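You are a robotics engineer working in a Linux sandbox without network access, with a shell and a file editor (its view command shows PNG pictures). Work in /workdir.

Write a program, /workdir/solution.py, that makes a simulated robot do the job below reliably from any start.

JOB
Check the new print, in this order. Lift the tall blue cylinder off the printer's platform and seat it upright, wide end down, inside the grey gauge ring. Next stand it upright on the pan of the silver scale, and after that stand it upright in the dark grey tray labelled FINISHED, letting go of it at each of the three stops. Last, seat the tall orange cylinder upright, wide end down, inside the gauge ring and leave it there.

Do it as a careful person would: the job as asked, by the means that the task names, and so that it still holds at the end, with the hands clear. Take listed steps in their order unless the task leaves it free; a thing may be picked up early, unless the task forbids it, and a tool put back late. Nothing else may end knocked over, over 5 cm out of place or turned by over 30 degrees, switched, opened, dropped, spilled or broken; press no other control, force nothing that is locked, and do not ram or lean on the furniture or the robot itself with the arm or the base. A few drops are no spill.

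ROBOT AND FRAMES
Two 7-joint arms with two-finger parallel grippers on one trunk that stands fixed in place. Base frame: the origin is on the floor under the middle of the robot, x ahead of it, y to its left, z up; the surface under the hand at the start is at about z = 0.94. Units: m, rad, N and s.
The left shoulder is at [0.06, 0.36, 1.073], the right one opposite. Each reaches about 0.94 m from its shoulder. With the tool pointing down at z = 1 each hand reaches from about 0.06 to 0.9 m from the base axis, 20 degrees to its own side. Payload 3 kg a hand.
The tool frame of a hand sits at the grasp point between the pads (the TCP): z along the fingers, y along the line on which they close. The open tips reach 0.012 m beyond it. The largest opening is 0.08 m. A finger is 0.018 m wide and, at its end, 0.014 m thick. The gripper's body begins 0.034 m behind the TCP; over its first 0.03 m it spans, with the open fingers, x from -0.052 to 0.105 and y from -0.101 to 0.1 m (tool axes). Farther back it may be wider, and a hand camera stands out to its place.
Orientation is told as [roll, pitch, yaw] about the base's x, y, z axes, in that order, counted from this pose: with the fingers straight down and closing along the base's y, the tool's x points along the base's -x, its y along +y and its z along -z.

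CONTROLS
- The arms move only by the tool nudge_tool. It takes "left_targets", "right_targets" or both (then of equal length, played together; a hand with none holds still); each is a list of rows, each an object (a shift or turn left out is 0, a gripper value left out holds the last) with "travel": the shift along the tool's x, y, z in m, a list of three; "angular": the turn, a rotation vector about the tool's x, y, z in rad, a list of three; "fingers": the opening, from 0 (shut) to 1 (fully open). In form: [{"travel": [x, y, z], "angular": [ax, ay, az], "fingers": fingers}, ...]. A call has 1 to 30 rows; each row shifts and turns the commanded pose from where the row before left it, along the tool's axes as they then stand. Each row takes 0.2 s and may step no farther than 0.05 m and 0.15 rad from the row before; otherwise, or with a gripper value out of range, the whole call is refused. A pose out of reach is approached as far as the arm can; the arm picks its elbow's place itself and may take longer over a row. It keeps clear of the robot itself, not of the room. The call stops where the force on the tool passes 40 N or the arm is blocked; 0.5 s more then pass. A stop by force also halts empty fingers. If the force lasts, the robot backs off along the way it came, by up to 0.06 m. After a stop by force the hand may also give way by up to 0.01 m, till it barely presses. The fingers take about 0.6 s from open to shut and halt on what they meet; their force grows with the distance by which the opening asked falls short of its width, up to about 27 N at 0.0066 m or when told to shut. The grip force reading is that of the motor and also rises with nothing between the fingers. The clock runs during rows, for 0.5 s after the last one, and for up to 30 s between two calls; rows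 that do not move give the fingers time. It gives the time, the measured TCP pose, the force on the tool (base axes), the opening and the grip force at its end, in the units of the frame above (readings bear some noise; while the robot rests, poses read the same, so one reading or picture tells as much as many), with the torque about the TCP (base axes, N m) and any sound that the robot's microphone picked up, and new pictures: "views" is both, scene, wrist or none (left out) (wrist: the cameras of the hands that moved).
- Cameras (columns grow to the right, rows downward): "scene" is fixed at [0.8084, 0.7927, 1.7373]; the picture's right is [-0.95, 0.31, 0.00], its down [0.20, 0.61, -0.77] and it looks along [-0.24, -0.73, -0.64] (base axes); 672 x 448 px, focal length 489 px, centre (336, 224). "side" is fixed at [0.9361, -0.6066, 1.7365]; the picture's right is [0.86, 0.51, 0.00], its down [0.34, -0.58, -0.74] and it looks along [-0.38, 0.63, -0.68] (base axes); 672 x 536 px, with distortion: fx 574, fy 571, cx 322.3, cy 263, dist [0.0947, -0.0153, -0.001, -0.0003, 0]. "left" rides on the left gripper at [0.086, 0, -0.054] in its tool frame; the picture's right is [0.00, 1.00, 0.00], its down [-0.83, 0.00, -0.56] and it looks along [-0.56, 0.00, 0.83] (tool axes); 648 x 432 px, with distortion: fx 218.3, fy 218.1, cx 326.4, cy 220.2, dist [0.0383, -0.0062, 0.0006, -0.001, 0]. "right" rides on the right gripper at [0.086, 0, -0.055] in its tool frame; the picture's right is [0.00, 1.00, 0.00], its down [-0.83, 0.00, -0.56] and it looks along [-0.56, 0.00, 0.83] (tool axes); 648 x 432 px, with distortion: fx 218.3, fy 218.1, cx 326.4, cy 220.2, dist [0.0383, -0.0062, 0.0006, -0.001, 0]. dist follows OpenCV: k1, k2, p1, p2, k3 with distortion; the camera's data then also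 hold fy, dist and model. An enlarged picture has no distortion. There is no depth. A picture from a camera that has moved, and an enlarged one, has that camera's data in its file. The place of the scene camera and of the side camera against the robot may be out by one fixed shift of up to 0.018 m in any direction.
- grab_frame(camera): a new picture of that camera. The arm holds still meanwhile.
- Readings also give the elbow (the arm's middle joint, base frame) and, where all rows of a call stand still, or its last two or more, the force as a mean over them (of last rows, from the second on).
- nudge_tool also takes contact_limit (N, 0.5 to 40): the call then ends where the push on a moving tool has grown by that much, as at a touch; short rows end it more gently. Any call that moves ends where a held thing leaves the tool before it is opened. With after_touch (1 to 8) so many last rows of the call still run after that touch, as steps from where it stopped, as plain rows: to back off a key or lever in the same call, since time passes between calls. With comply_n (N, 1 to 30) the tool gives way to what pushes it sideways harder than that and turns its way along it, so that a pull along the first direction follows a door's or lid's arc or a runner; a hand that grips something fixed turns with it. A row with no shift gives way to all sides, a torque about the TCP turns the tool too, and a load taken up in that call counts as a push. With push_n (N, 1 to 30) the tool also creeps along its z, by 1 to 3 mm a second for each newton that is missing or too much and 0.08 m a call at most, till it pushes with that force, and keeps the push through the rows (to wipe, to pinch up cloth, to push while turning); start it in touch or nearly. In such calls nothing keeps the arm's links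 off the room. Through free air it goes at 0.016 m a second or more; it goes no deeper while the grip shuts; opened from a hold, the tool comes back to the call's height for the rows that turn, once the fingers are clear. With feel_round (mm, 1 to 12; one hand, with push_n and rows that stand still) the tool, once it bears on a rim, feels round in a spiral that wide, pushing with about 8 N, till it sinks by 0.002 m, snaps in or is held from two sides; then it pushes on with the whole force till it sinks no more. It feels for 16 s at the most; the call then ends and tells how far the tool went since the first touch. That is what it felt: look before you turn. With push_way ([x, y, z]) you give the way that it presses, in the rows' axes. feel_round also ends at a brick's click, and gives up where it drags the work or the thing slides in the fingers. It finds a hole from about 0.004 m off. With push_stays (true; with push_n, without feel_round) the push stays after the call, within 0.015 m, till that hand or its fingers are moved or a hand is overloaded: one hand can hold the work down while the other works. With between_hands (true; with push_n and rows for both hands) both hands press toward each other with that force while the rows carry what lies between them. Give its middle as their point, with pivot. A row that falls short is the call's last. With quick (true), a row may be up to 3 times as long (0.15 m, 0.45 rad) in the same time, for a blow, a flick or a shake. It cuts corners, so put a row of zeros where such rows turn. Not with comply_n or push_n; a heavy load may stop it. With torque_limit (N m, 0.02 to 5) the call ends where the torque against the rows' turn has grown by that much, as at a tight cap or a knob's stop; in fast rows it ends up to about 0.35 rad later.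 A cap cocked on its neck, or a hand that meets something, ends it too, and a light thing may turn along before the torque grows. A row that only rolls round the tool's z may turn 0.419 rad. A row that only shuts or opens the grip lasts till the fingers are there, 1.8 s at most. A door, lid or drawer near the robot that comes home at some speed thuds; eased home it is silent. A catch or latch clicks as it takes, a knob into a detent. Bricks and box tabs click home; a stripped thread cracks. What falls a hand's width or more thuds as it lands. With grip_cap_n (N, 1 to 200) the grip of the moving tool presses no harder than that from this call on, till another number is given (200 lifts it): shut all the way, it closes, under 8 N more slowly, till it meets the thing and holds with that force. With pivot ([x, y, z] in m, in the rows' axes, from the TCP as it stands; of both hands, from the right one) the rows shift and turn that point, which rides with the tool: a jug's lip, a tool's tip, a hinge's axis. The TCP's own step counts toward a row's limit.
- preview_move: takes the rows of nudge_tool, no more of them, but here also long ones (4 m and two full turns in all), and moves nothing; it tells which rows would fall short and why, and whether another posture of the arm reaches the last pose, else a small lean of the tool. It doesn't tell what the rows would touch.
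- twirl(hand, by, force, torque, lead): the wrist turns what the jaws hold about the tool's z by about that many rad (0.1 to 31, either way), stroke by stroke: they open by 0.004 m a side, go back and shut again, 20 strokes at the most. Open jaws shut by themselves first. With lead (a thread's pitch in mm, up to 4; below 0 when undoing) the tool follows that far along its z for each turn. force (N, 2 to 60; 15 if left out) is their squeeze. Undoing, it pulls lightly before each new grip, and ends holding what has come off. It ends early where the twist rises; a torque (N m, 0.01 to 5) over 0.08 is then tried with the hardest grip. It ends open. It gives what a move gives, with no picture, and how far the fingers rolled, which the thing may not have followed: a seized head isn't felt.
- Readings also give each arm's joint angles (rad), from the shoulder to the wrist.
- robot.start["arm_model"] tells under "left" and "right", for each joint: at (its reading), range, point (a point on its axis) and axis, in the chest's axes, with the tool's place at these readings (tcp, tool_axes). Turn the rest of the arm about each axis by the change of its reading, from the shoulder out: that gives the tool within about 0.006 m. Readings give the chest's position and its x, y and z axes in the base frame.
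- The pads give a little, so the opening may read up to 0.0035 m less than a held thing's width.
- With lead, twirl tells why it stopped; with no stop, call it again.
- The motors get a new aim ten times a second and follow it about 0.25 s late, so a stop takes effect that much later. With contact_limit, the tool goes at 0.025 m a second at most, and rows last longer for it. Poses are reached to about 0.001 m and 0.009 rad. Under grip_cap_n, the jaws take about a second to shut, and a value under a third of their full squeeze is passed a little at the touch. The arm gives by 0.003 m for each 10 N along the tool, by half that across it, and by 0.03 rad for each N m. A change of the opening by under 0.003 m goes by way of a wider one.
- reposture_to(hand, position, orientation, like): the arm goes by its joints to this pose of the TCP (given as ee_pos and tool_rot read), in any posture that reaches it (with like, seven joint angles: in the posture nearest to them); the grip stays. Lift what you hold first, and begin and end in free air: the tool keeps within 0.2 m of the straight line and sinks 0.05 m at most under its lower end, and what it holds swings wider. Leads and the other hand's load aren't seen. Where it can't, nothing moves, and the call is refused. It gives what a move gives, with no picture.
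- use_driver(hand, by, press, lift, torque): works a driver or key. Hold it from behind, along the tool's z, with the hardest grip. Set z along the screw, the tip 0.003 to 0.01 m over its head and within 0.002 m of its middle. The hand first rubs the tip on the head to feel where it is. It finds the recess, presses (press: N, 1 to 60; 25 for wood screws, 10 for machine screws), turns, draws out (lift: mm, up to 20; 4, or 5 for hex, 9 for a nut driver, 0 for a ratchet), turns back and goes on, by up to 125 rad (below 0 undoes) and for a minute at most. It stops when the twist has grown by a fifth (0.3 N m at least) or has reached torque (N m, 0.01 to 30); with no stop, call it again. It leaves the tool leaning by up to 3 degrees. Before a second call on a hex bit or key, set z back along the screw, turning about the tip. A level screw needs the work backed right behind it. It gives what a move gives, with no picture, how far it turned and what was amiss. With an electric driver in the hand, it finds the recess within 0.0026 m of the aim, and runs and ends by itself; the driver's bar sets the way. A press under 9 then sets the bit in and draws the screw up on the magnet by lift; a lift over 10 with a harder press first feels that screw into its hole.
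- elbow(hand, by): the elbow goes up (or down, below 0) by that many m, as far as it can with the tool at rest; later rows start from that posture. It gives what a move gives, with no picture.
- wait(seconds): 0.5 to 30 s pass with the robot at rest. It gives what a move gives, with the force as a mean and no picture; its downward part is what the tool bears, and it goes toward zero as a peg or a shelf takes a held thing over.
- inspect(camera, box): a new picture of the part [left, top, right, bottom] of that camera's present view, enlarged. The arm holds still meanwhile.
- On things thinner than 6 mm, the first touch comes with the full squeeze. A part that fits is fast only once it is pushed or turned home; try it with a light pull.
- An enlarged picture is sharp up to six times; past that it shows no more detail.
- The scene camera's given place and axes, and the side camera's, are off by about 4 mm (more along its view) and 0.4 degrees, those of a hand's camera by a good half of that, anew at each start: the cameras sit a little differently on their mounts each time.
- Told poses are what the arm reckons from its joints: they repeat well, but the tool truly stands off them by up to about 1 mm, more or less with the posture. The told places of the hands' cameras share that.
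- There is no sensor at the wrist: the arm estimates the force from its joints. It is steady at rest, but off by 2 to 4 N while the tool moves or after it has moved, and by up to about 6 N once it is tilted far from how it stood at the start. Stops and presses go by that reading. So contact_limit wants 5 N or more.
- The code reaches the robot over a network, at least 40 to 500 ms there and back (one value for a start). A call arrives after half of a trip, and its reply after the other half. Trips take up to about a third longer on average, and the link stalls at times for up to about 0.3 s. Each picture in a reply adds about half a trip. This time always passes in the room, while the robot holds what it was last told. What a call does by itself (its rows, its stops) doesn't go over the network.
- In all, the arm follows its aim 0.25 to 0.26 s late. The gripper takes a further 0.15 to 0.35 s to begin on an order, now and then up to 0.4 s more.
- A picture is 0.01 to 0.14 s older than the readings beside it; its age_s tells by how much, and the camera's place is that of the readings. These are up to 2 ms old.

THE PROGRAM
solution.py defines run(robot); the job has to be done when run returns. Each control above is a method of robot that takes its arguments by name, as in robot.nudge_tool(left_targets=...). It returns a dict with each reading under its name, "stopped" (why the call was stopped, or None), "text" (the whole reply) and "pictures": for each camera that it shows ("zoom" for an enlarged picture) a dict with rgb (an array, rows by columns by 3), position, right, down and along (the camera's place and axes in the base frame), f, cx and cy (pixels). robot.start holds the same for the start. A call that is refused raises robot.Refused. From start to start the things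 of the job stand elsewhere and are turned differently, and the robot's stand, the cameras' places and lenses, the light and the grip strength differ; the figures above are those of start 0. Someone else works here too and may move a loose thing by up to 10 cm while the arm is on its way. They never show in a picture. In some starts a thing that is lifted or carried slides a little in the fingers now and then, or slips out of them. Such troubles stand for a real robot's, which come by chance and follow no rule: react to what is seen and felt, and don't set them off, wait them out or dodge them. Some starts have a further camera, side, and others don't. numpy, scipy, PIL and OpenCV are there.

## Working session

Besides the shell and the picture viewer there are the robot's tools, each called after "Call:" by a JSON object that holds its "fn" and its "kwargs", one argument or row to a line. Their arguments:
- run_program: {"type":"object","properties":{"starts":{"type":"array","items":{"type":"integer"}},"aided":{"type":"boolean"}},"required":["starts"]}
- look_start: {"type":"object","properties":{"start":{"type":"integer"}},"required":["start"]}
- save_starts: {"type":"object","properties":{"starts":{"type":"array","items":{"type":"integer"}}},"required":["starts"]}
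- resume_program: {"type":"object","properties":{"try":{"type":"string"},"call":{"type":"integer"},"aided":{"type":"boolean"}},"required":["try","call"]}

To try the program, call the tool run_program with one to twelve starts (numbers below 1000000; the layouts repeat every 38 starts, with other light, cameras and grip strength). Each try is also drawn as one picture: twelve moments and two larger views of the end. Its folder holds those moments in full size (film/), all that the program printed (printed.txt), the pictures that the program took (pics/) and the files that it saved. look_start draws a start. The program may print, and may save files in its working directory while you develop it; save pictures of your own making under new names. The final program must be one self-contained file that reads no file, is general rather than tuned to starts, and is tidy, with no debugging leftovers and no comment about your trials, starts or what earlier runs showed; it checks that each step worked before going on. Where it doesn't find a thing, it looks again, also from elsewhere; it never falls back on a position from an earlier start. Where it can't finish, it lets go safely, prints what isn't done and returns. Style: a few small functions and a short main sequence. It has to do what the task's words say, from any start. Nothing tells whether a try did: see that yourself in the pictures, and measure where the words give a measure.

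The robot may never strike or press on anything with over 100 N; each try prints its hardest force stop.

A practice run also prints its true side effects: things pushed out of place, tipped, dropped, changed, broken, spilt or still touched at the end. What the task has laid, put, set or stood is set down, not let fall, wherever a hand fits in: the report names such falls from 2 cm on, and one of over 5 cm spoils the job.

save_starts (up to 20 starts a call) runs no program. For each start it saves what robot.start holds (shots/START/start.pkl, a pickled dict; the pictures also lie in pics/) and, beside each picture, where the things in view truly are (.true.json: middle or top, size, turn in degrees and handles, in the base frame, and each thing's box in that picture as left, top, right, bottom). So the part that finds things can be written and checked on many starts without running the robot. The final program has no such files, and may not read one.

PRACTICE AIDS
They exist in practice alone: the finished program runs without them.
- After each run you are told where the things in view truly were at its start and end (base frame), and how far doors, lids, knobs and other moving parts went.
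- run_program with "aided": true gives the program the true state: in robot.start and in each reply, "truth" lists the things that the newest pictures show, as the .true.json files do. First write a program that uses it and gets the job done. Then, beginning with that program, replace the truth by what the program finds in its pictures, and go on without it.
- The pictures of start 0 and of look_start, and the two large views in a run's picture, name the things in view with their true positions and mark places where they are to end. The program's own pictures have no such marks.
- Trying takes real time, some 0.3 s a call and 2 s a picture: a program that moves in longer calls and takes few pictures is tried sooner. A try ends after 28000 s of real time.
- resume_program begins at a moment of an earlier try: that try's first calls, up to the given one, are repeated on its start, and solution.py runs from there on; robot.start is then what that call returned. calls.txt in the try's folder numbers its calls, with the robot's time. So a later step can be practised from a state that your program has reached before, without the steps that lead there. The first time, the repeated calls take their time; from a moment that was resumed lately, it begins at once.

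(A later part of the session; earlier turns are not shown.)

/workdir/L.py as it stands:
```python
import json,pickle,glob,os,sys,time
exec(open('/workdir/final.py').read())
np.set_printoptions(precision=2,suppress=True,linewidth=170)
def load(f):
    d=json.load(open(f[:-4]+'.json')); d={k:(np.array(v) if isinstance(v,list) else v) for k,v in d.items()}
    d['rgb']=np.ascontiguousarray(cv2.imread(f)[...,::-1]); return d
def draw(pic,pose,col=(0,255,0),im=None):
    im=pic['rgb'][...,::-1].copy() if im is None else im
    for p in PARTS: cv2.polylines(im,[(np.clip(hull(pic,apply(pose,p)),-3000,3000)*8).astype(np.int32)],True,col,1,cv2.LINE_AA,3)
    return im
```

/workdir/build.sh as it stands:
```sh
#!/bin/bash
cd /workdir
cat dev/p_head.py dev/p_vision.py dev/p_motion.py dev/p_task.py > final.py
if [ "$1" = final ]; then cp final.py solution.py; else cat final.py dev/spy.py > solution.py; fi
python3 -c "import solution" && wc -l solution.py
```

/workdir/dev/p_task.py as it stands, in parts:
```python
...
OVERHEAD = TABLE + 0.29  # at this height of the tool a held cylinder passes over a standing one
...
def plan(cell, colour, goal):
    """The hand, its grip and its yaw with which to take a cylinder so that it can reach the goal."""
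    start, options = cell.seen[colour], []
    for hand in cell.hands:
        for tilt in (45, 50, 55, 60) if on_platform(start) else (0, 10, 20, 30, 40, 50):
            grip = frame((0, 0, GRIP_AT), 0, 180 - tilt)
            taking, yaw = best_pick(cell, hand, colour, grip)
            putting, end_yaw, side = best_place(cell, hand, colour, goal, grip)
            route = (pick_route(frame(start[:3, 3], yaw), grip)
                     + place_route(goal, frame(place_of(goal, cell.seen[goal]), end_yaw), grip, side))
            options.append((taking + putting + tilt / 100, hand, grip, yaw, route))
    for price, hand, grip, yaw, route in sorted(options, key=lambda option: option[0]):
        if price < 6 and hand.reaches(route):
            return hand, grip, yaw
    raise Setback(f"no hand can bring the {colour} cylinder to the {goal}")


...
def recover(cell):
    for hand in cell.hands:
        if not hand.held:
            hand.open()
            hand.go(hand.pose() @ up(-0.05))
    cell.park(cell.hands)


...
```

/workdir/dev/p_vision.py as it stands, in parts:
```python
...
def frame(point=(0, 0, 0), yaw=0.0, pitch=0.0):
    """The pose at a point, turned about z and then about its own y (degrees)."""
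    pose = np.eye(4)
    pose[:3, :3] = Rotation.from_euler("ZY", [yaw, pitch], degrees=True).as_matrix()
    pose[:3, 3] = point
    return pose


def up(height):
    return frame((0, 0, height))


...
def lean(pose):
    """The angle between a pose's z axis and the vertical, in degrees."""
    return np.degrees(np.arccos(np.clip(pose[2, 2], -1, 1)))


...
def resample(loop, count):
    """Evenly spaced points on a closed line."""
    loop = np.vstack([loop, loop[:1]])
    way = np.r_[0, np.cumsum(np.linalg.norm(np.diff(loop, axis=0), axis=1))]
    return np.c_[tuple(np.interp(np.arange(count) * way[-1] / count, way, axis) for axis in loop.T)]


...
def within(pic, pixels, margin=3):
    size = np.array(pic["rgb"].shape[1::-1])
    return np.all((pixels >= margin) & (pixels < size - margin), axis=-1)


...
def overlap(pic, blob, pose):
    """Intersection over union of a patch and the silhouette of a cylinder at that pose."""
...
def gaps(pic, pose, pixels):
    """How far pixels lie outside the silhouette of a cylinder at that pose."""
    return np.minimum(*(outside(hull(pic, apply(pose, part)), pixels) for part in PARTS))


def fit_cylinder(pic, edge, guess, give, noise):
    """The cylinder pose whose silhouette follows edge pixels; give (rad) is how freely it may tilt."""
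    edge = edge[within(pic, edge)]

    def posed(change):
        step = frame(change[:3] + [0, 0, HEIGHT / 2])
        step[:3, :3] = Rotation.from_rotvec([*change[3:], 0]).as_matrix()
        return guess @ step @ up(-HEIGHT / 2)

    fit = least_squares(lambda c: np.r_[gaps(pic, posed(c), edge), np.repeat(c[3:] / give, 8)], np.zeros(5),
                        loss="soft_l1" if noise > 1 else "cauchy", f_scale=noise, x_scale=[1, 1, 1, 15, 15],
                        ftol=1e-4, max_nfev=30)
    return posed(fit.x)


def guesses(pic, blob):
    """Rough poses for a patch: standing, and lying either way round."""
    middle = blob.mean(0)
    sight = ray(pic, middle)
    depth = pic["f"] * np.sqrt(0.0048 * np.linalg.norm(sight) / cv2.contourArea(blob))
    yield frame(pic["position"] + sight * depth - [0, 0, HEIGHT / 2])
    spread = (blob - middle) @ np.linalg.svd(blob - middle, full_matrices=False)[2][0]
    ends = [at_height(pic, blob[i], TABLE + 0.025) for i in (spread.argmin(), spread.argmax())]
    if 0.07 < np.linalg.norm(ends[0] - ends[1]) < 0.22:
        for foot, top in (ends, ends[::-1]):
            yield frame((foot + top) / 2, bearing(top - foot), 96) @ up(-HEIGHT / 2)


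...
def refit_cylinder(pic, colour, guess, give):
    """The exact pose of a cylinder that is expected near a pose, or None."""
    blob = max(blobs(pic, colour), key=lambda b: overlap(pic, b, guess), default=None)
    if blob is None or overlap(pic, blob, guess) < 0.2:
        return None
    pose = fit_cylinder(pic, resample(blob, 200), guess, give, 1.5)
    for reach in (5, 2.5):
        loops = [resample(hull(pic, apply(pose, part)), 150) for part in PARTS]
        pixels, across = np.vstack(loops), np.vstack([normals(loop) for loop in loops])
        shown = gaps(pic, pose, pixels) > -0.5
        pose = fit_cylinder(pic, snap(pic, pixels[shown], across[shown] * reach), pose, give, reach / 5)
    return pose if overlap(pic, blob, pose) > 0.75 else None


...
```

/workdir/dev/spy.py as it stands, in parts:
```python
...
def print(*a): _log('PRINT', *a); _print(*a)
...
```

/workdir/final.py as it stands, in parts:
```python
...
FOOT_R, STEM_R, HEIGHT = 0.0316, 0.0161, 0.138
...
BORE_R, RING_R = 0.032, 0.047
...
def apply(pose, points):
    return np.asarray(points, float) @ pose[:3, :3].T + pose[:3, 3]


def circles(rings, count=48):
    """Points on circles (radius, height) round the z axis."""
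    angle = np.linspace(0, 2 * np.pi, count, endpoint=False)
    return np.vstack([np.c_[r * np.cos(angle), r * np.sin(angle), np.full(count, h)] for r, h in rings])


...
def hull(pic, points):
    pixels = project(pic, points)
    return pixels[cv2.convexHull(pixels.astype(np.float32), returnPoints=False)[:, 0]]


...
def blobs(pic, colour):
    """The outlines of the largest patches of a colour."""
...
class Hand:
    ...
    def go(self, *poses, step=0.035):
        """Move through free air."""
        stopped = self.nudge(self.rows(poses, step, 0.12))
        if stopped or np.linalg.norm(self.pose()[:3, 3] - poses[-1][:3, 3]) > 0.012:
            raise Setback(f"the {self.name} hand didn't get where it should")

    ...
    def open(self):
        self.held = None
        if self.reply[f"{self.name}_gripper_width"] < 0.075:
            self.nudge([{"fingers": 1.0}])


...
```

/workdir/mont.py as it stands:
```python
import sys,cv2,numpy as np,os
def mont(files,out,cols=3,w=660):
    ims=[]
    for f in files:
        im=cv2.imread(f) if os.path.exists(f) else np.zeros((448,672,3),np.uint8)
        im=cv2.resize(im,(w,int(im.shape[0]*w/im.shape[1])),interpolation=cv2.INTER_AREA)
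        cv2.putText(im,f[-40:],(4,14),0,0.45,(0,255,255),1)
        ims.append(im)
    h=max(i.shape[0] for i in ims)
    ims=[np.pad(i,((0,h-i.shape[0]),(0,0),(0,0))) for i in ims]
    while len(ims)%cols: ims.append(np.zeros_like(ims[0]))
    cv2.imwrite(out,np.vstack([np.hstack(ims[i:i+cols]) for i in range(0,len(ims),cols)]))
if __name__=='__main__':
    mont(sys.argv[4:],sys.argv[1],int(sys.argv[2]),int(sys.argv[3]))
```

```bash
cd /workdir; cat runs/011_start0/log.txt runs/011_start3/log.txt | sed 's/truetilt 0//g'
```

```text
[3 0s] look right blue:(957.1,-219.8,1042.1) err(-3.5,-3.0,-1.9)  ring:(625.0,-32.5,964.0) err(-5.0,-2.5,0.0) orange:(422.3,260.1,937.8) lean3 err(-1.8,0.4,-2.3)  1.0s
[4 0s] PLAN blue ring right tilt 60 yaw 9 0.3s
[8 7s] look right blue:(957.7,-219.9,1042.0) lean1 err(-1.0,-2.8,-2.0)  0.4s
[11 10s] look right blue:(957.6,-219.8,1042.9) err(-1.3,-2.7,-1.1)  0.3s
[12 14s]   move right (958.0,-218.9,1154.9) F (1.7,-1.4,-0.1) w 0.0799  
[17 22s] look right ring:(625.0,-37.5,964.0) err(-5.0,-7.5,0.0) 0.2s
[19 22s] ring (629.9,-29.0,961.4)err(-0.1,1.0,-2.6)
[22 24s] hold tcp in cyl (-14.0,0.9,108.2) tilt 60.6 lean 0.8 err(10.7,4.1,2.5) 
[24 29s]   move right (636.2,-24.9,1074.3) F (0.1,-0.7,4.5) w 0.0319 stopped in row 16 (right hand): the force on the tool changed by as mu 
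[25 31s] set_down False foot (630.9,-28.4,1007.0) yaw 30 clear 0.232
[27 33s] look right ring:(625.0,-37.5,964.0) err(-5.0,-9.5,0.0) 0.2s
[29 33s] ring (630.3,-26.9,960.8)err(0.3,1.1,-3.2)
[32 36s] hold tcp in cyl (-20.4,4.0,105.9) tilt 66.6 lean 6.0 err(13.1,3.2,2.7) 
[34 39s]   move right (625.4,-24.8,1076.7) F (0.0,-1.4,-1.0) w 0.0319 stopped in row 6 (right hand): the force on the tool changed by as muc 
[35 41s] set_down False foot (630.2,-26.8,1010.0) yaw 30 clear 0.227
[37 44s] look right ring:(622.5,-37.5,964.0) err(-7.5,-9.5,0.0) 0.2s
[39 44s] ring (630.6,-25.7,960.3)err(0.6,2.3,-3.7)
[42 47s] hold tcp in cyl (-6.3,1.1,111.6) tilt 64.4 lean 2.7 err(0.9,-0.9,-1.2) truetilt 7
[44 51s]   move right (640.6,-18.7,1078.8) F (0.4,-1.7,-1.7) w 0.0319 stopped in row 7 (right hand): the force on the tool changed by as muc 
[45 53s] set_down False foot (630.5,-25.6,1009.5) yaw 30 clear 0.228
[47 55s] look right ring:(625.0,-37.5,964.0) err(-5.0,-9.5,0.0) 0.2s
[49 55s] ring (629.9,-26.4,960.7)err(-0.1,1.6,-3.3)
[52 57s] hold tcp in cyl (-14.6,3.4,108.6) tilt 63.7 lean 1.6 err(10.1,2.0,2.1) truetilt 4
[54 61s]   move right (630.8,-22.8,1076.1) F (1.0,-0.6,2.7) w 0.0319 stopped in row 7 (right hand): the force on the tool changed by as muc 
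[55 63s] set_down False foot (630.1,-25.4,1007.7) yaw 30 clear 0.226
[57 65s] look right ring:(622.5,-37.5,964.0) err(-7.5,-9.5,0.0) 0.2s
[59 65s] ring (629.8,-26.0,960.5)err(-0.2,2.0,-3.5)
[62 69s] hold tcp in cyl (-13.8,3.9,108.7) tilt 62.0 lean 1.7 err(9.8,1.7,2.3) truetilt 4
[64 73s]   move right (634.0,-20.6,1074.9) F (0.5,-1.4,0.0) w 0.0319 stopped in row 9 (right hand): the force on the tool changed by as muc 
[65 75s] set_down False foot (629.0,-25.1,1007.9) yaw 30 clear 0.226
[65 75s] PRINT Trying again: the blue cylinder won't go down on the ring.
[65 75s] PRINT Not done: blue cylinder to the ring.
[65 75s] PRINT Not done: blue cylinder to the scale.
[65 75s] PRINT Not done: blue cylinder to the tray.
[65 75s] PRINT Not done: orange cylinder to the ring.
[65 75s] END
[3 0s] look right blue:(862.8,-213.1,1040.9) err(2.6,3.8,-3.1)  ring:(530.0,-30.0,964.0) err(0.0,-0.0,0.0) orange:(359.5,0.7,935.2) err(2.4,5.9,-4.8)  0.9s
[4 0s] PLAN blue ring right tilt 45 yaw 10 0.4s
[8 8s] look right blue:(863.4,-212.4,1043.6) err(3.7,4.6,-0.4)  0.2s
[11 10s] look right blue:(863.1,-212.5,1043.7) err(4.0,4.6,-0.3)  0.3s
[12 15s]   move right (863.1,-212.0,1156.0) F (-1.8,-1.8,0.8) w 0.0799  
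[17 23s] look right ring:(527.5,-27.5,964.0) err(-2.5,2.5,0.0) 0.2s
[19 23s] ring (527.9,-20.8,962.3)err(-2.1,9.2,-1.7)
[22 26s] hold tcp in cyl (-2.5,-5.0,110.5) tilt 45.3 lean 1.8 err(-2.0,6.7,-0.0) truetilt 2
[24 36s]   move right (533.3,-20.6,1056.9) F (-1.7,1.9,3.7) w 0.032 stopped in row 30 (right hand): the force on the tool changed by as mu 
[24 36s] set_down True foot (529.9,-16.9,946.4) yaw 65 clear 0.050
[28 40s] look right blue:(537.4,3.7,941.0) err(5.2,26.8,-5.0)  ring:(530.0,-20.0,964.0) err(-2.0,3.0,0.0) 0.4s
[28 40s] PRINT Trying again: the blue cylinder doesn't stand on the ring.
[34 46s] look right blue:(555.5,31.3,911.7) err(23.1,54.6,-34.3)  ring:(532.5,-25.0,964.0) err(0.5,-2.0,0.0) orange:(359.7,8.1,931.3) lean4 err(2.4,8.3,-8.8)  1.0s
[35 46s] PLAN blue ring right tilt 0 yaw 38 0.6s
[38 53s] look right blue:(531.9,-19.3,942.9) err(-0.5,5.2,-3.1)  0.5s
[38 53s] PRINT Trying again: the blue cylinder isn't where it was.
[44 60s] look right blue:(555.2,30.1,912.1) err(22.7,53.5,-33.9)  ring:(532.5,-25.0,964.0) err(0.5,-2.0,0.0) orange:(359.8,12.1,927.9) lean6 err(2.2,9.8,-12.5)  0.8s
[45 60s] PLAN blue ring right tilt 0 yaw 38 0.6s
[48 67s] look right blue:(531.8,-19.5,942.8) err(-0.6,5.1,-3.2)  0.4s
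[48 67s] PRINT Trying again: the blue cylinder isn't where it was.
[54 74s] look right blue:(555.7,31.4,911.1) err(23.3,54.9,-34.9)  ring:(530.0,-25.0,964.0) err(-2.0,-2.0,0.0) orange:(359.6,7.6,931.6) lean4 err(2.2,8.1,-8.5)  0.8s
[55 74s] PLAN blue ring right tilt 0 yaw 38 0.6s
[58 81s] look right blue:(531.7,-19.4,942.8) err(-0.6,5.1,-3.2)  0.5s
[58 81s] PRINT Trying again: the blue cylinder isn't where it was.
[60 84s] Traceback (most recent call last):
  File "solution.py", line 690, in accomplish
    transfer(cell, colour, goal)
    ~~~~~~~~^^^^^^^^^^^^^^^^^^^^
  File "solution.py", line 669, in transfer
    pick(cell, hand, colour, grip, yaw)
    ~~~~^^^^^^^^^^^^^^^^^^^^^^^^^^^^^^^
  File "solution.py", line 616, in pick
    raise Setback(f"the {colour} cylinder isn't where it was")
<run_path>.Setback: the blue cylinder isn't where it was

During handling of the above exception, another exception occurred:

Traceback (most recent call last):
  File "solution.py", line 764, in run
    try: _run(_Spy(robot))
         ~~~~^^^^^^^^^^^^^
  File "solution.py", line 703, in run
    while steps and accomplish(cell, *steps[0]):
                    ~~~~~~~~~~^^^^^^^^^^^^^^^^^
  File "solution.py", line 696, in accomplish
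    recover(cell)
    ~~~~~~~^^^^^^
  File "solution.py", line 683, in recover
    hand.go(hand.pose() @ up(-0.05))
    ~~~~~~~^^^^^^^^^^^^^^^^^^^^^^^^^
  File "solution.py", line 405, in go
    raise Setback(f"the {self.name} hand didn't get where it should")
<run_path>.Setback: the left hand didn't get where it should

[60 84s] END
```

```bash
cd /workdir && cat > showfit.py <<'E'
from L import *
import mont
def show(items,out='mine/m1.png',cols=3,w=560):
    fs=[]
    for k,(v,p) in enumerate(items):
        pic=v['pic']; im=pic['rgb'][...,::-1].copy()
        if v['kind']=='cyl':
            for b in blobs(pic,v['colour'])[:3]: cv2.polylines(im,[b],True,(0,0,255))
            if p is not None: draw(pic,p,im=im)
        elif p is not None: cv2.polylines(im,[(hull(pic,apply(p,circles([(BORE_R,0)],90)))*8).astype(np.int32)],True,(0,255,0),1,cv2.LINE_AA,3)
        fs.append(f'/tmp/c{v["call"]}_{k}.png'); cv2.imwrite(fs[-1],im)
    mont.mont(fs,out,cols,w)
if __name__=='__main__':
    items=[]
    for a in sys.argv[1:]:
        run,calls=a.split(':'); V=pickle.load(open(f'runs/{run}/fits.pkl','rb'))
        items+=[(v,v['out']) for c in calls.split(',') for v in V if v['call']==int(c)]
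    show(items)
E
python3 showfit.py 011_start0:22,42 011_start3:28,33,38,22
```

```text
(no output)
```

View /workdir/mine/m1.png

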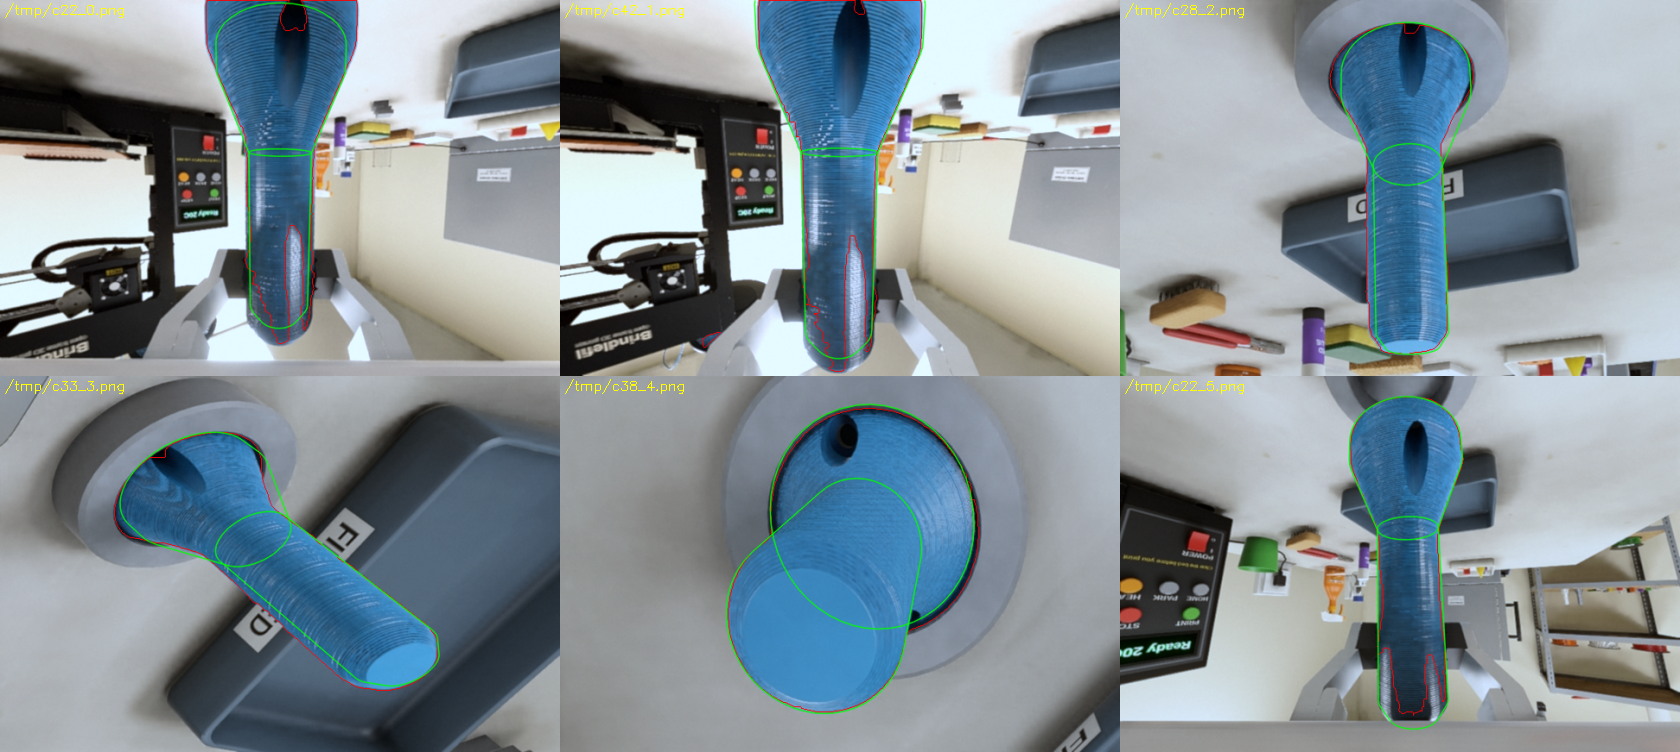

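```bash
cd /workdir && python3 - <<'E'
s=open('dev/p_vision.py').read()
old=s[s.index('def fit_cylinder'):s.index('def guesses')]
s=s.replace(old,'''def fit_cylinder(pic, edge, guess, give, noise):
    """The cylinder pose whose silhouette follows edge pixels; give (rad) is how freely it may tilt."""
    edge = edge[within(pic, edge)]

    def posed(change):
        step = frame(change[:3] + [0, 0, HEIGHT / 2])
        step[:3, :3] = Rotation.from_rotvec([*change[3:], 0]).as_matrix()
        return guess @ step @ up(-HEIGHT / 2)

    def misses(change):
        gap = gaps(pic, posed(change), edge) / noise
        gap = np.where(gap < 0, -np.log1p(np.abs(gap)), gap)  # hidden or shiny parts fall inside
        return np.r_[gap, np.repeat(change[3:] / give, 8)]

    fit = least_squares(misses, np.zeros(5), loss="soft_l1" if noise >= 1 else "cauchy",
                        x_scale=[1, 1, 1, 15, 15], ftol=1e-4, max_nfev=40)
    return posed(fit.x)


''')
s=s.replace("pose = fit_cylinder(pic, resample(blob, 200), guess, give, 1.5)\n    for reach in (5, 2.5):","pose = fit_cylinder(pic, resample(blob, 200), guess, give, 1.0)\n    for reach in (4.5, 2.5):")
open('dev/p_vision.py','w').write(s)
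E
./build.sh; cat > refit.py <<'E'
from L import *
from showfit import show
np.set_printoptions(precision=1,suppress=True)
def err(v,p):
    if p is None: return None
    c=apply(p,[0,0,.069]); t=min(v['truth']['cyl'],key=lambda t:np.linalg.norm(c-t['centre'])); return (c-t['centre'])*1e3,round(lean(p),1),t['tilt']
items=[]
for run in sys.argv[1:]:
    run,_,calls=run.partition(':')
    for v in pickle.load(open(f'runs/{run}/fits.pkl','rb')):
        if v['kind']!='cyl' or (calls and str(v['call']) not in calls.split(',')): continue
        p=refit_cylinder(v['pic'],v['colour'],v['guess'],*v['args']); items.append((v,p))
        print(run,v['call'],v['colour'],v['args'],'old',err(v,v['out']),'new',err(v,p), None if p is None else round(max(overlap(v['pic'],b,p) for b in blobs(v['pic'],v['colour'])),2))
if len(items)<=12: show(items)
E
python3 refit.py 011_start0 011_start3 | sed 's/np.float64//g;s/array//g'
```

```text
771 solution.py
011_start0 2 blue (0.01,) old (([-3.5, -3. , -1.9]), (0.5), 0) new (([-4.6, -2.9, -1.4]), (0.9), 0) 0.95
011_start0 3 orange (0.01,) old (([-1.8,  0.4, -2.3]), (3.1), 0) new (([-1.7,  0.6,  0.4]), (0.4), 0) 0.94
011_start0 8 blue (0.01,) old (([-1. , -2.8, -2. ]), (1.1), 0) new (([-1.9, -3.1, -1.7]), (0.3), 0) 0.93
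011_start0 11 blue (0.01,) old (([-1.3, -2.7, -1.1]), (0.9), 0) new (([-2.3, -3. , -0.6]), (0.4), 0) 0.93
011_start0 22 blue (0.3,) old (([10.7,  4.1,  2.5]), (0.8), 0) new (([-1.3, -2.5, -0.8]), (0.5), 0) 0.85
011_start0 32 blue (0.3,) old (([13.1,  3.2,  2.7]), (6.0), 0) new (([-1.2, -2.1, -0.7]), (0.3), 0) 0.85
011_start0 42 blue (0.3,) old (([ 0.9, -0.9, -1.2]), (2.7), 7) new (([-1.5, -2.2, -0.8]), (6.4), 7) 0.86
011_start0 52 blue (0.3,) old (([10.1,  2. ,  2.1]), (1.6), 4) new (([-0.9, -2.4, -1.1]), (3.9), 4) 0.86
011_start0 62 blue (0.3,) old (([9.8, 1.7, 2.3]), (1.7), 4) new (([-1.2, -2.6, -1.4]), (3.4), 4) 0.85
011_start3 2 blue (0.01,) old (([ 2.6,  3.8, -3.1]), (0.2), 0) new (([ 0.9,  3.5, -2.3]), (1.1), 0) 0.95
011_start3 3 orange (0.01,) old (([ 2.4,  5.9, -4.8]), (0.2), 0) new (([ 2.4,  5.4, -4.2]), (0.1), 0) 0.98
011_start3 8 blue (0.01,) old (([ 3.7,  4.6, -0.4]), (0.2), 0) new (([ 2.8,  4.4, -0. ]), (0.5), 0) 0.96
011_start3 11 blue (0.01,) old (([ 4. ,  4.6, -0.3]), (0.7), 0) new (([ 3.8,  4.6, -0.3]), (0.6), 0) 0.95
011_start3 22 blue (0.3,) old (([-2. ,  6.7, -0. ]), (1.8), 2) new (([-2.3,  5.9,  0.3]), (1.7), 2) 0.85
011_start3 28 blue (0.01,) old (([ 5.2, 26.8, -5. ]), (0.7), 0) new (([-3.6,  1.4, 22.6]), (0.4), 0) 0.83
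011_start3 33 blue (0.01,) old (([ 23.1,  54.6, -34.3]), (0.6), 0) new (([0.4, 1.1, 0.7]), (0.8), 0) 0.86
011_start3 34 orange (0.01,) old (([ 2.4,  8.3, -8.8]), (4.0), 0) new (([ 2.3,  6.5, -3.7]), (0.2), 0) 0.93
011_start3 38 blue (0.01,) old (([-0.5,  5.2, -3.1]), (0.6), 0) new (([-3.8,  5.1, 10. ]), (2.3), 0) 0.91
011_start3 43 blue (0.01,) old (([ 22.7,  53.5, -33.9]), (0.6), 0) new (([0.1, 1.1, 0.4]), (0.8), 0) 0.86
011_start3 44 orange (0.01,) old (([  2.2,   9.8, -12.5]), (6.1), 0) new (([ 2. ,  6.9, -4.4]), (0.3), 0) 0.94
011_start3 48 blue (0.01,) old (([-0.6,  5.1, -3.2]), (0.5), 0) new (([-4. ,  5.8, 10.1]), (2.3), 0) 0.93
011_start3 53 blue (0.01,) old (([ 23.3,  54.9, -34.9]), (0.5), 0) new (([0.1, 0.7, 1. ]), (0.8), 0) 0.86
011_start3 54 orange (0.01,) old (([ 2.2,  8.1, -8.5]), (3.8), 0) new (([ 2.1,  6.6, -3.9]), (0.2), 0) 0.92
011_start3 58 blue (0.01,) old (([-0.6,  5.1, -3.2]), (0.5), 0) new (([-3.7,  4.9, 10.2]), (2.2), 0) 0.91
```

```bash
cd /workdir && python3 refit.py 011_start3:28,38,33 >/dev/null
```

```text
(no output)
```

View /workdir/mine/m1.png

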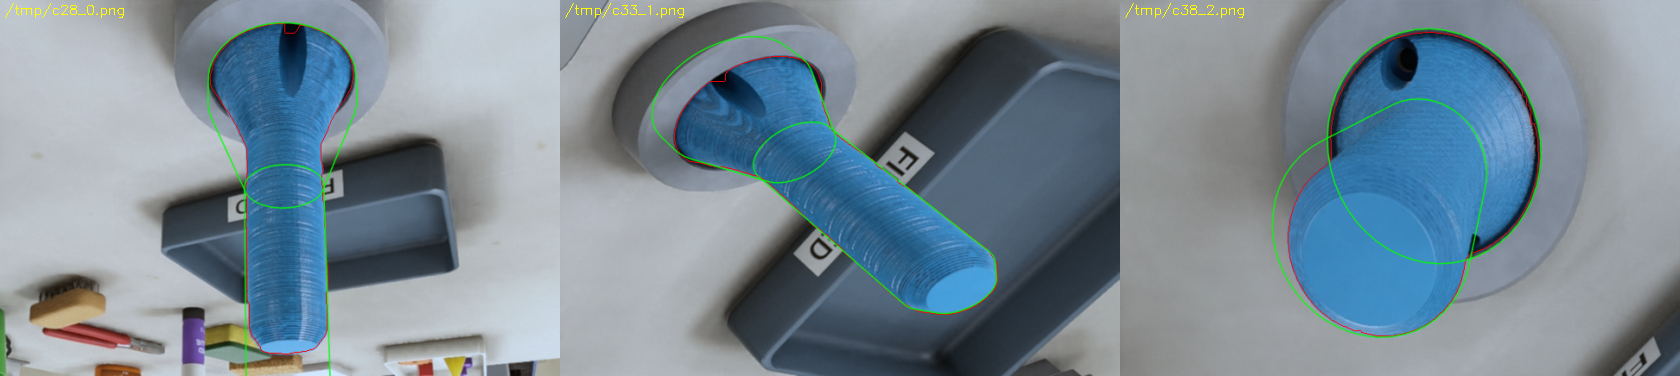

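```bash
cd /workdir && python3 - <<'E'
s=open('dev/p_vision.py').read()
s=s.replace('''    pose = fit_cylinder(pic, resample(blob, 200), guess, give, 1.0)
''','''    edge = resample(blob, 200)
    fits = [fit_cylinder(pic, edge, guess @ up(shift), give, 1.0) for shift in (0, -0.018, 0.012)]
    pose = min(fits, key=lambda fit: np.minimum(np.abs(gaps(pic, fit, edge)), 3).sum())
''')
open('dev/p_vision.py','w').write(s)
t=open('dev/p_task.py').read()
t=t.replace("options.append((taking + putting + tilt / 100, hand, grip, yaw, route))","options.append((taking + putting + tilt / 100 + max(tilt - 45, 0) / 10, hand, grip, yaw, route))")
t=t.replace('''        if not hand.held:
            hand.open()
            hand.go(hand.pose() @ up(-0.05))
''','''        if not hand.held:
            hand.open()
            if hand.pose()[2, 3] < OVERHEAD:
                hand.go(hand.pose() @ up(-0.05))
''')
open('dev/p_task.py','w').write(t)
E
./build.sh; python3 refit.py 011_start3 011_start0:22,42 | sed 's/np.float64//g;s/array//g' | cut -d' ' -f2- | sed 's/old.*new//'
```

```text
774 solution.py
2 blue (0.01,)  (([ 0.9,  3.5, -2.3]), (1.1), 0) 0.95
3 orange (0.01,)  (([ 2.4,  5.4, -4.2]), (0.1), 0) 0.98
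8 blue (0.01,)  (([ 2.8,  4.4, -0. ]), (0.5), 0) 0.96
11 blue (0.01,)  (([ 3.8,  4.6, -0.3]), (0.6), 0) 0.95
22 blue (0.3,)  (([-2.3,  5.9,  0.3]), (1.7), 2) 0.85
28 blue (0.01,)  (([-3.6,  1.5, 22.5]), (0.3), 0) 0.83
33 blue (0.01,)  (([-0.8, -1.7, 21.4]), (0.2), 0) 0.79
34 orange (0.01,)  (([ 2.3,  6.5, -3.7]), (0.2), 0) 0.93
38 blue (0.01,)  (([-3.8,  5.1, 10. ]), (2.3), 0) 0.91
43 blue (0.01,)  (([0.1, 1.1, 0.4]), (0.8), 0) 0.86
44 orange (0.01,)  (([ 2. ,  6.9, -4.4]), (0.3), 0) 0.94
48 blue (0.01,)  (([-3.8,  6.4, 10.7]), (2.1), 0) 0.91
53 blue (0.01,)  (([0.1, 0.7, 1. ]), (0.8), 0) 0.86
54 orange (0.01,)  (([ 2.1,  6.6, -3.8]), (0.2), 0) 0.92
58 blue (0.01,)  (([-3.7,  6.5, 10.3]), (2.1), 0) 0.92
22 blue (0.3,)  (([-1.3, -2.5, -0.8]), (0.5), 0) 0.85
42 blue (0.3,)  (([-1.5, -2.2, -0.8]), (6.4), 7) 0.86
```

Call:
{"fn": "run_program", "kwargs": {
  "starts": [0,3],
  "aided": true
}}

```text
start 0: the program ran to its end; ended at 145 s after 79 calls; force stops 0; side effects: blue cylinder is still touched; picture: runs/012_start0/film.png
truly, at the start (base frame, m): cylinder middle [0.96, -0.217, 1.113], turned 90.0 degrees; gauge ring top [0.63, -0.03, 0.946], turned 90.0 degrees; bench scale pan top [0.512, -0.2, 0.958], turned 90.0 degrees; finished tray top [0.615, 0.298, 0.944], turned -113.0 degrees; cylinder middle [0.424, 0.256, 1.009], turned 110.0 degrees; finished tray middle [0.615, 0.298, 0.957], turned -113.0 degrees; bench scale middle [0.53, -0.2, 0.949], turned 90.0 degrees; bench scale tare button middle [0.616, -0.145, 0.959], slid to -0.0 (shut 0.0, open 0.002)
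truly, at the end (base frame, m): cylinder middle [0.439, -0.228, 1.08], turned 100.0 degrees; gauge ring top [0.634, -0.025, 0.946], turned 90.0 degrees; bench scale pan top [0.512, -0.2, 0.958], turned 90.0 degrees; finished tray top [0.615, 0.298, 0.944], turned -113.0 degrees; cylinder middle [0.424, 0.256, 1.009], turned 110.0 degrees; bench scale middle [0.53, -0.2, 0.949], turned 90.0 degrees; bench scale tare button middle [0.616, -0.145, 0.959], slid to -0.0 (shut 0.0, open 0.002); gauge ring middle [0.634, -0.025, 0.952], turned 90.0 degrees
truly, parts that move: bench scale tare button slides from 0 (shut) to 2 (open) mm: -0 at the start, -0 to -0 on the way, -0 at the end; print head slides from -5 (shut) to 125 (open) mm: -0 at the start, -0 to -0 on the way, -0 at the end; filament feed lever turns from 0 (shut) to 60 (open) degrees: -0 at the start, -0 to -0 on the way, -0 at the end; print platform slides from 0 (shut) to 160 (open) mm: 0 at the start, 0 to 0 on the way, 0 at the end; upright cable chain slides from -2 (shut) to 168 (open) mm: 0 at the start, 0 to 0.1 on the way, 0.1 at the end; printer gantry slides from 0 (shut) to 168 (open) mm: 0 at the start, 0 to 0.1 on the way, 0.1 at the end; printer stop key slides from 0 (shut) to 3 (open) mm: -0 at the start, -0 to -0 on the way, -0 at the end; printer heat key slides from 0 (shut) to 3 (open) mm: -0 at the start, -0 to -0 on the way, -0 at the end
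Trying again: the blue cylinder won't go down on the scale.
Not done: blue cylinder to the scale.
Not done: blue cylinder to the tray.
Not done: orange cylinder to the ring.

start 3: the program ran to its end; ended at 103 s after 58 calls; force stops 0; side effects: blue cylinder is still touched; picture: runs/012_start3/film.png
truly, at the start (base frame, m): cylinder middle [0.86, -0.217, 1.113], turned 90.0 degrees; gauge ring top [0.53, -0.03, 0.946], turned 90.0 degrees; bench scale pan top [0.412, -0.2, 0.958], turned 90.0 degrees; finished tray top [0.579, 0.143, 0.944], turned 177.0 degrees; cylinder middle [0.357, -0.005, 1.009], turned -108.0 degrees; bench scale middle [0.43, -0.2, 0.949], turned 90.0 degrees; bench scale tare button middle [0.516, -0.145, 0.959], slid to -0.0 (shut 0.0, open 0.002); finished tray middle [0.579, 0.143, 0.957], turned 177.0 degrees; glue stick cap middle [0.79, 0.285, 1.022], turned -100.0 degrees; cube with shifted layers middle [0.681, 0.277, 0.952], turned 136.0 degrees; gauge ring middle [0.53, -0.03, 0.952], turned 90.0 degrees; glue stick middle [0.79, 0.285, 0.982], turned -100.0 degrees
truly, at the end (base frame, m): cylinder middle [0.382, -0.149, 1.078], turned 116.0 degrees; gauge ring top [0.531, -0.024, 0.946], turned 89.0 degrees; bench scale pan top [0.412, -0.2, 0.958], turned 90.0 degrees; finished tray top [0.579, 0.143, 0.944], turned 177.0 degrees; cylinder middle [0.357, -0.005, 1.009], turned -108.0 degrees; bench scale middle [0.43, -0.2, 0.949], turned 90.0 degrees; bench scale tare button middle [0.516, -0.145, 0.959], slid to -0.0 (shut 0.0, open 0.002); gauge ring middle [0.531, -0.024, 0.952], turned 89.0 degrees; finished tray middle [0.579, 0.143, 0.957], turned 177.0 degrees
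truly, parts that move: bench scale tare button slides from 0 (shut) to 2 (open) mm: -0 at the start, -0 to -0 on the way, -0 at the end; print head slides from -5 (shut) to 125 (open) mm: -0 at the start, -0 to -0 on the way, -0 at the end; upright cable chain slides from -2 (shut) to 168 (open) mm: 0 at the start, 0 to 0 on the way, 0 at the end; print platform slides from 0 (shut) to 160 (open) mm: 0 at the start, 0 to 0 on the way, -0 at the end; printer gantry slides from 0 (shut) to 168 (open) mm: 0 at the start, 0 to 0.1 on the way, 0.1 at the end; printer stop key slides from 0 (shut) to 3 (open) mm: -0 at the start, -0 to -0 on the way, -0 at the end; printer heat key slides from 0 (shut) to 3 (open) mm: -0 at the start, -0 to -0 on the way, -0 at the end; printer park key slides from 0 (shut) to 3 (open) mm: -0 at the start, -0 to -0 on the way, -0 at the end
Trying again: the blue cylinder won't go down on the scale.
Not done: blue cylinder to the scale.
Not done: blue cylinder to the tray.
Not done: orange cylinder to the ring.
```

```bash
cd /workdir; cat runs/012_start0/log.txt runs/012_start3/log.txt | sed 's/truetilt 0//g;s/stopped in row/STOP/;s/(.* hand): the force on the tool changed by as.*//' | cut -c1-200
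```

```text
[3 0s] look right blue:(956.7,-219.8,1042.4) err(-4.1,-3.0,-1.6)  ring:(625.0,-32.5,964.0) err(-5.0,-2.5,0.0) orange:(421.9,256.6,940.4) err(-1.7,0.6,0.4)  1.3s
[4 0s]   preview right hand would fall short: row 5 (row 5: the arm is stretched; short by 0.01 m and 0.0 rad; another posture of the arm reaches the last pose)
[5 0s] PLAN blue ring right tilt 50 yaw 9 0.3s
[9 8s] look right blue:(958.0,-219.6,1042.5) err(-1.8,-2.8,-1.5)  0.4s
[12 9s] look right blue:(957.5,-219.9,1043.0) lean1 err(-1.2,-2.8,-1.0)  0.4s
[13 13s]   move right (957.1,-219.5,1155.5) F (1.6,-0.9,0.0) w 0.0799  
[18 21s] look right ring:(625.0,-35.0,964.0) err(-5.0,-5.0,0.0) 0.2s
[20 21s] ring (629.3,-29.5,961.3)err(-0.7,0.5,-2.7)
[23 25s] hold tcp in cyl (-1.1,1.2,112.9) tilt 50.2 lean 0.5 err(-1.5,-1.9,-1.4) truetilt 1
[25 34s]   move right (631.6,-26.2,1058.3) F (0.4,-0.7,1.1) w 0.0319  
[26 35s]   move right 
[26 35s] set_down True foot (633.5,-27.8,945.1) yaw 30 clear 0.230
[30 39s] look right blue:(629.6,-29.8,964.5) lean1 err(-3.2,-4.2,18.5)  ring:(630.0,-30.0,964.0) err(-5.0,-5.0,0.0) 0.6s
[33 43s] look right blue:(634.5,-23.3,943.6) err(0.7,1.3,-2.4)  scale:(527.5,-205.0,958.0) err(-2.5,-5.0,0.0) orange:NONE 3.4s
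[35 43s] look left orange:(424.6,255.3,942.3) err(0.7,-0.5,2.3)  0.5s
[36 43s] PLAN blue scale right tilt 10 yaw 30 0.3s
[39 51s] look right blue:(632.9,-27.6,956.0) err(-1.0,-2.6,10.0)  0.6s
[42 53s] look right blue:(633.3,-27.0,945.5) err(-0.6,-2.2,-0.5)  0.4s
[43 57s]   move right (632.5,-26.9,1057.1) F (0.1,-0.3,0.2) w 0.0799  
[48 64s] look right scale:NONE 3.6s
[49 64s] look left scale:(525.0,-200.0,958.0) err(-5.0,0.0,0.0) 3.4s
[49 64s] set_down False foot (434.0,-230.7,1009.9) yaw 19 clear 0.370
[51 72s] look right scale:NONE 2.9s
[52 72s] look left scale:NONE 2.9s
[54 80s] look left scale:NONE 3.3s
[57 89s] look left scale:NONE 2.9s
[60 97s] look left scale:(530.0,-202.5,958.0) err(0.0,-2.5,0.0) 3.1s
[61 102s] set_down False foot (431.5,-227.2,1009.6) yaw 20 clear 0.367
[63 103s] look right scale:NONE 3.2s
[64 103s] look left scale:(527.5,-200.0,958.0) err(-2.5,0.0,0.0) 3.3s
[64 103s] set_down False foot (436.7,-228.5,1010.5) yaw 19 clear 0.369
[66 110s] look right scale:NONE 3.2s
[67 110s] look left scale:NONE 3.2s
[69 119s] look left scale:NONE 3.2s
[72 128s] look left scale:NONE 3.3s
[75 136s] look left scale:(530.0,-202.5,958.0) err(0.0,-2.5,0.0) 3.2s
[76 141s] set_down False foot (433.6,-226.5,1010.3) yaw 20 clear 0.366
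[78 142s] look right scale:NONE 3.5s
[79 142s] look left scale:(525.0,-200.0,958.0) err(-5.0,0.0,0.0) 3.5s
[79 142s] set_down False foot (436.9,-229.1,1010.1) yaw 19 clear 0.368
[79 142s] PRINT Trying again: the blue cylinder won't go down on the scale.
[79 142s] PRINT Not done: blue cylinder to the scale.
[79 142s] PRINT Not done: blue cylinder to the tray.
[79 142s] PRINT Not done: orange cylinder to the ring.
[79 142s] END
[3 0s] look right blue:(862.1,-213.2,1041.8) lean1 err(0.8,3.4,-2.2)  ring:(530.0,-30.0,964.0) err(0.0,-0.0,0.0) orange:(359.5,0.4,935.8) err(2.4,5.4,-4.2)  1.0s
[4 0s] PLAN blue ring right tilt 45 yaw 10 0.4s
[8 8s] look right blue:(863.6,-212.4,1043.8) err(2.9,4.3,-0.2)  0.4s
[11 11s] look right blue:(863.3,-212.3,1043.8) err(3.8,4.7,-0.2)  0.4s
[12 16s]   move right (863.4,-211.1,1155.5) F (-0.8,2.1,1.7) w 0.0799  
[17 24s] look right ring:(527.5,-27.5,964.0) err(-2.5,2.5,0.0) 0.2s
[19 24s] ring (527.7,-21.1,962.1)err(-2.3,8.9,-1.9)
[22 27s] hold tcp in cyl (-1.0,-4.4,110.8) tilt 45.3 lean 1.7 err(-2.2,6.8,-0.1) truetilt 2
[24 36s]   move right 
[24 36s] set_down True foot (529.0,-16.9,946.3) yaw 65 clear 0.048
[28 40s] look right blue:(527.4,-19.8,946.7) err(-3.6,3.7,0.7)  ring:(527.5,-20.0,964.0) err(-3.5,4.0,0.0) 0.5s
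[32 44s] look right blue:(530.6,-23.0,946.9) err(-0.8,0.1,0.8)  scale:(432.5,-200.0,958.0) err(2.5,0.0,0.0) orange:(359.0,1.3,936.1) err(2.0,6.6,-3.9)  3.8s
[33 44s] PLAN blue scale left tilt 0 yaw -29 0.3s
[36 54s] look left blue:(530.9,-23.7,949.4) lean2 err(-2.0,0.4,3.3)  0.5s
[39 56s] look left blue:(528.9,-24.8,946.5) err(-2.6,-0.3,0.5)  0.5s
[40 61s]   move left (529.5,-24.6,1059.2) F (1.5,-0.5,-0.2) w 0.0799  
[45 68s] look left scale:NONE 3.3s
[46 68s] look right scale:(432.5,-200.0,958.0) err(2.5,0.0,0.0) 3.4s
[46 68s] set_down False foot (382.2,-149.4,1008.8) yaw -57 clear 0.083
[48 76s] look left scale:NONE 3.0s
[49 76s] look right scale:(430.0,-200.0,958.0) err(0.0,0.0,0.0) 3.0s
[49 76s] set_down False foot (383.4,-149.3,1010.0) yaw -57 clear 0.084
[51 84s] look left scale:NONE 3.2s
[52 84s] look right scale:(430.0,-200.0,958.0) err(0.0,0.0,0.0) 3.1s
[52 84s] set_down False foot (380.0,-149.3,1010.2) yaw -58 clear 0.084
[54 92s] look left scale:NONE 2.9s
[55 92s] look right scale:(432.5,-200.0,958.0) err(2.5,-0.6,0.0) 3.2s
[55 92s] set_down False foot (380.2,-149.4,1010.9) yaw -58 clear 0.084
[57 99s] look left scale:NONE 3.3s
[58 99s] look right scale:(432.5,-202.5,958.0) err(2.5,-3.1,0.0) 3.2s
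[58 99s] set_down False foot (381.2,-149.2,1009.4) yaw -58 clear 0.083
[58 99s] PRINT Trying again: the blue cylinder won't go down on the scale.
[58 99s] PRINT Not done: blue cylinder to the scale.
[58 99s] PRINT Not done: blue cylinder to the tray.
[58 99s] PRINT Not done: orange cylinder to the ring.
[58 99s] END
```

```bash
cd /workdir && python3 - <<'E'
import glob
for r in('012_start0','012_start3'): print(r,[f.split('/')[-1][:-4] for f in sorted(glob.glob(f'runs/{r}/pics/*.png'))][20:40])
E
grep -n "grab_frame" runs/012_start0/calls.txt | sed -n 8,16p | cut -c1-100
```

```text
012_start0 ['040_left', '042_zoom', '045_right', '046_zoom', '049_right', '050_zoom', '058_right', '059_left', '062_right', '063_left', '066_left', '070_left', '074_left', '078_right', '079_left', '082_right', '083_left', '086_left', '090_left', '094_left']
012_start3 ['039_zoom', '043_left', '044_zoom', '047_left', '048_zoom', '056_left', '057_right', '060_left', '061_right', '064_left', '065_right', '068_left', '069_right', '072_left', '073_right']
32:32 43.1 s grab_frame
34:34 46.6 s grab_frame
38:38 51.3 s grab_frame
41:41 53.0 s grab_frame
48:48 64.2 s grab_frame
49:49 67.9 s grab_frame
51:51 72.2 s grab_frame
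52:52 75.2 s grab_frame
54:54 80.6 s grab_frame
```

```bash
cd /workdir && python3 mont.py mine/m1.png 3 560 runs/012_start0/pics/{058_right,063_left,066_left,070_left,074_left}.png runs/012_start3/pics/056_left.png
```

```text
(no output)
```

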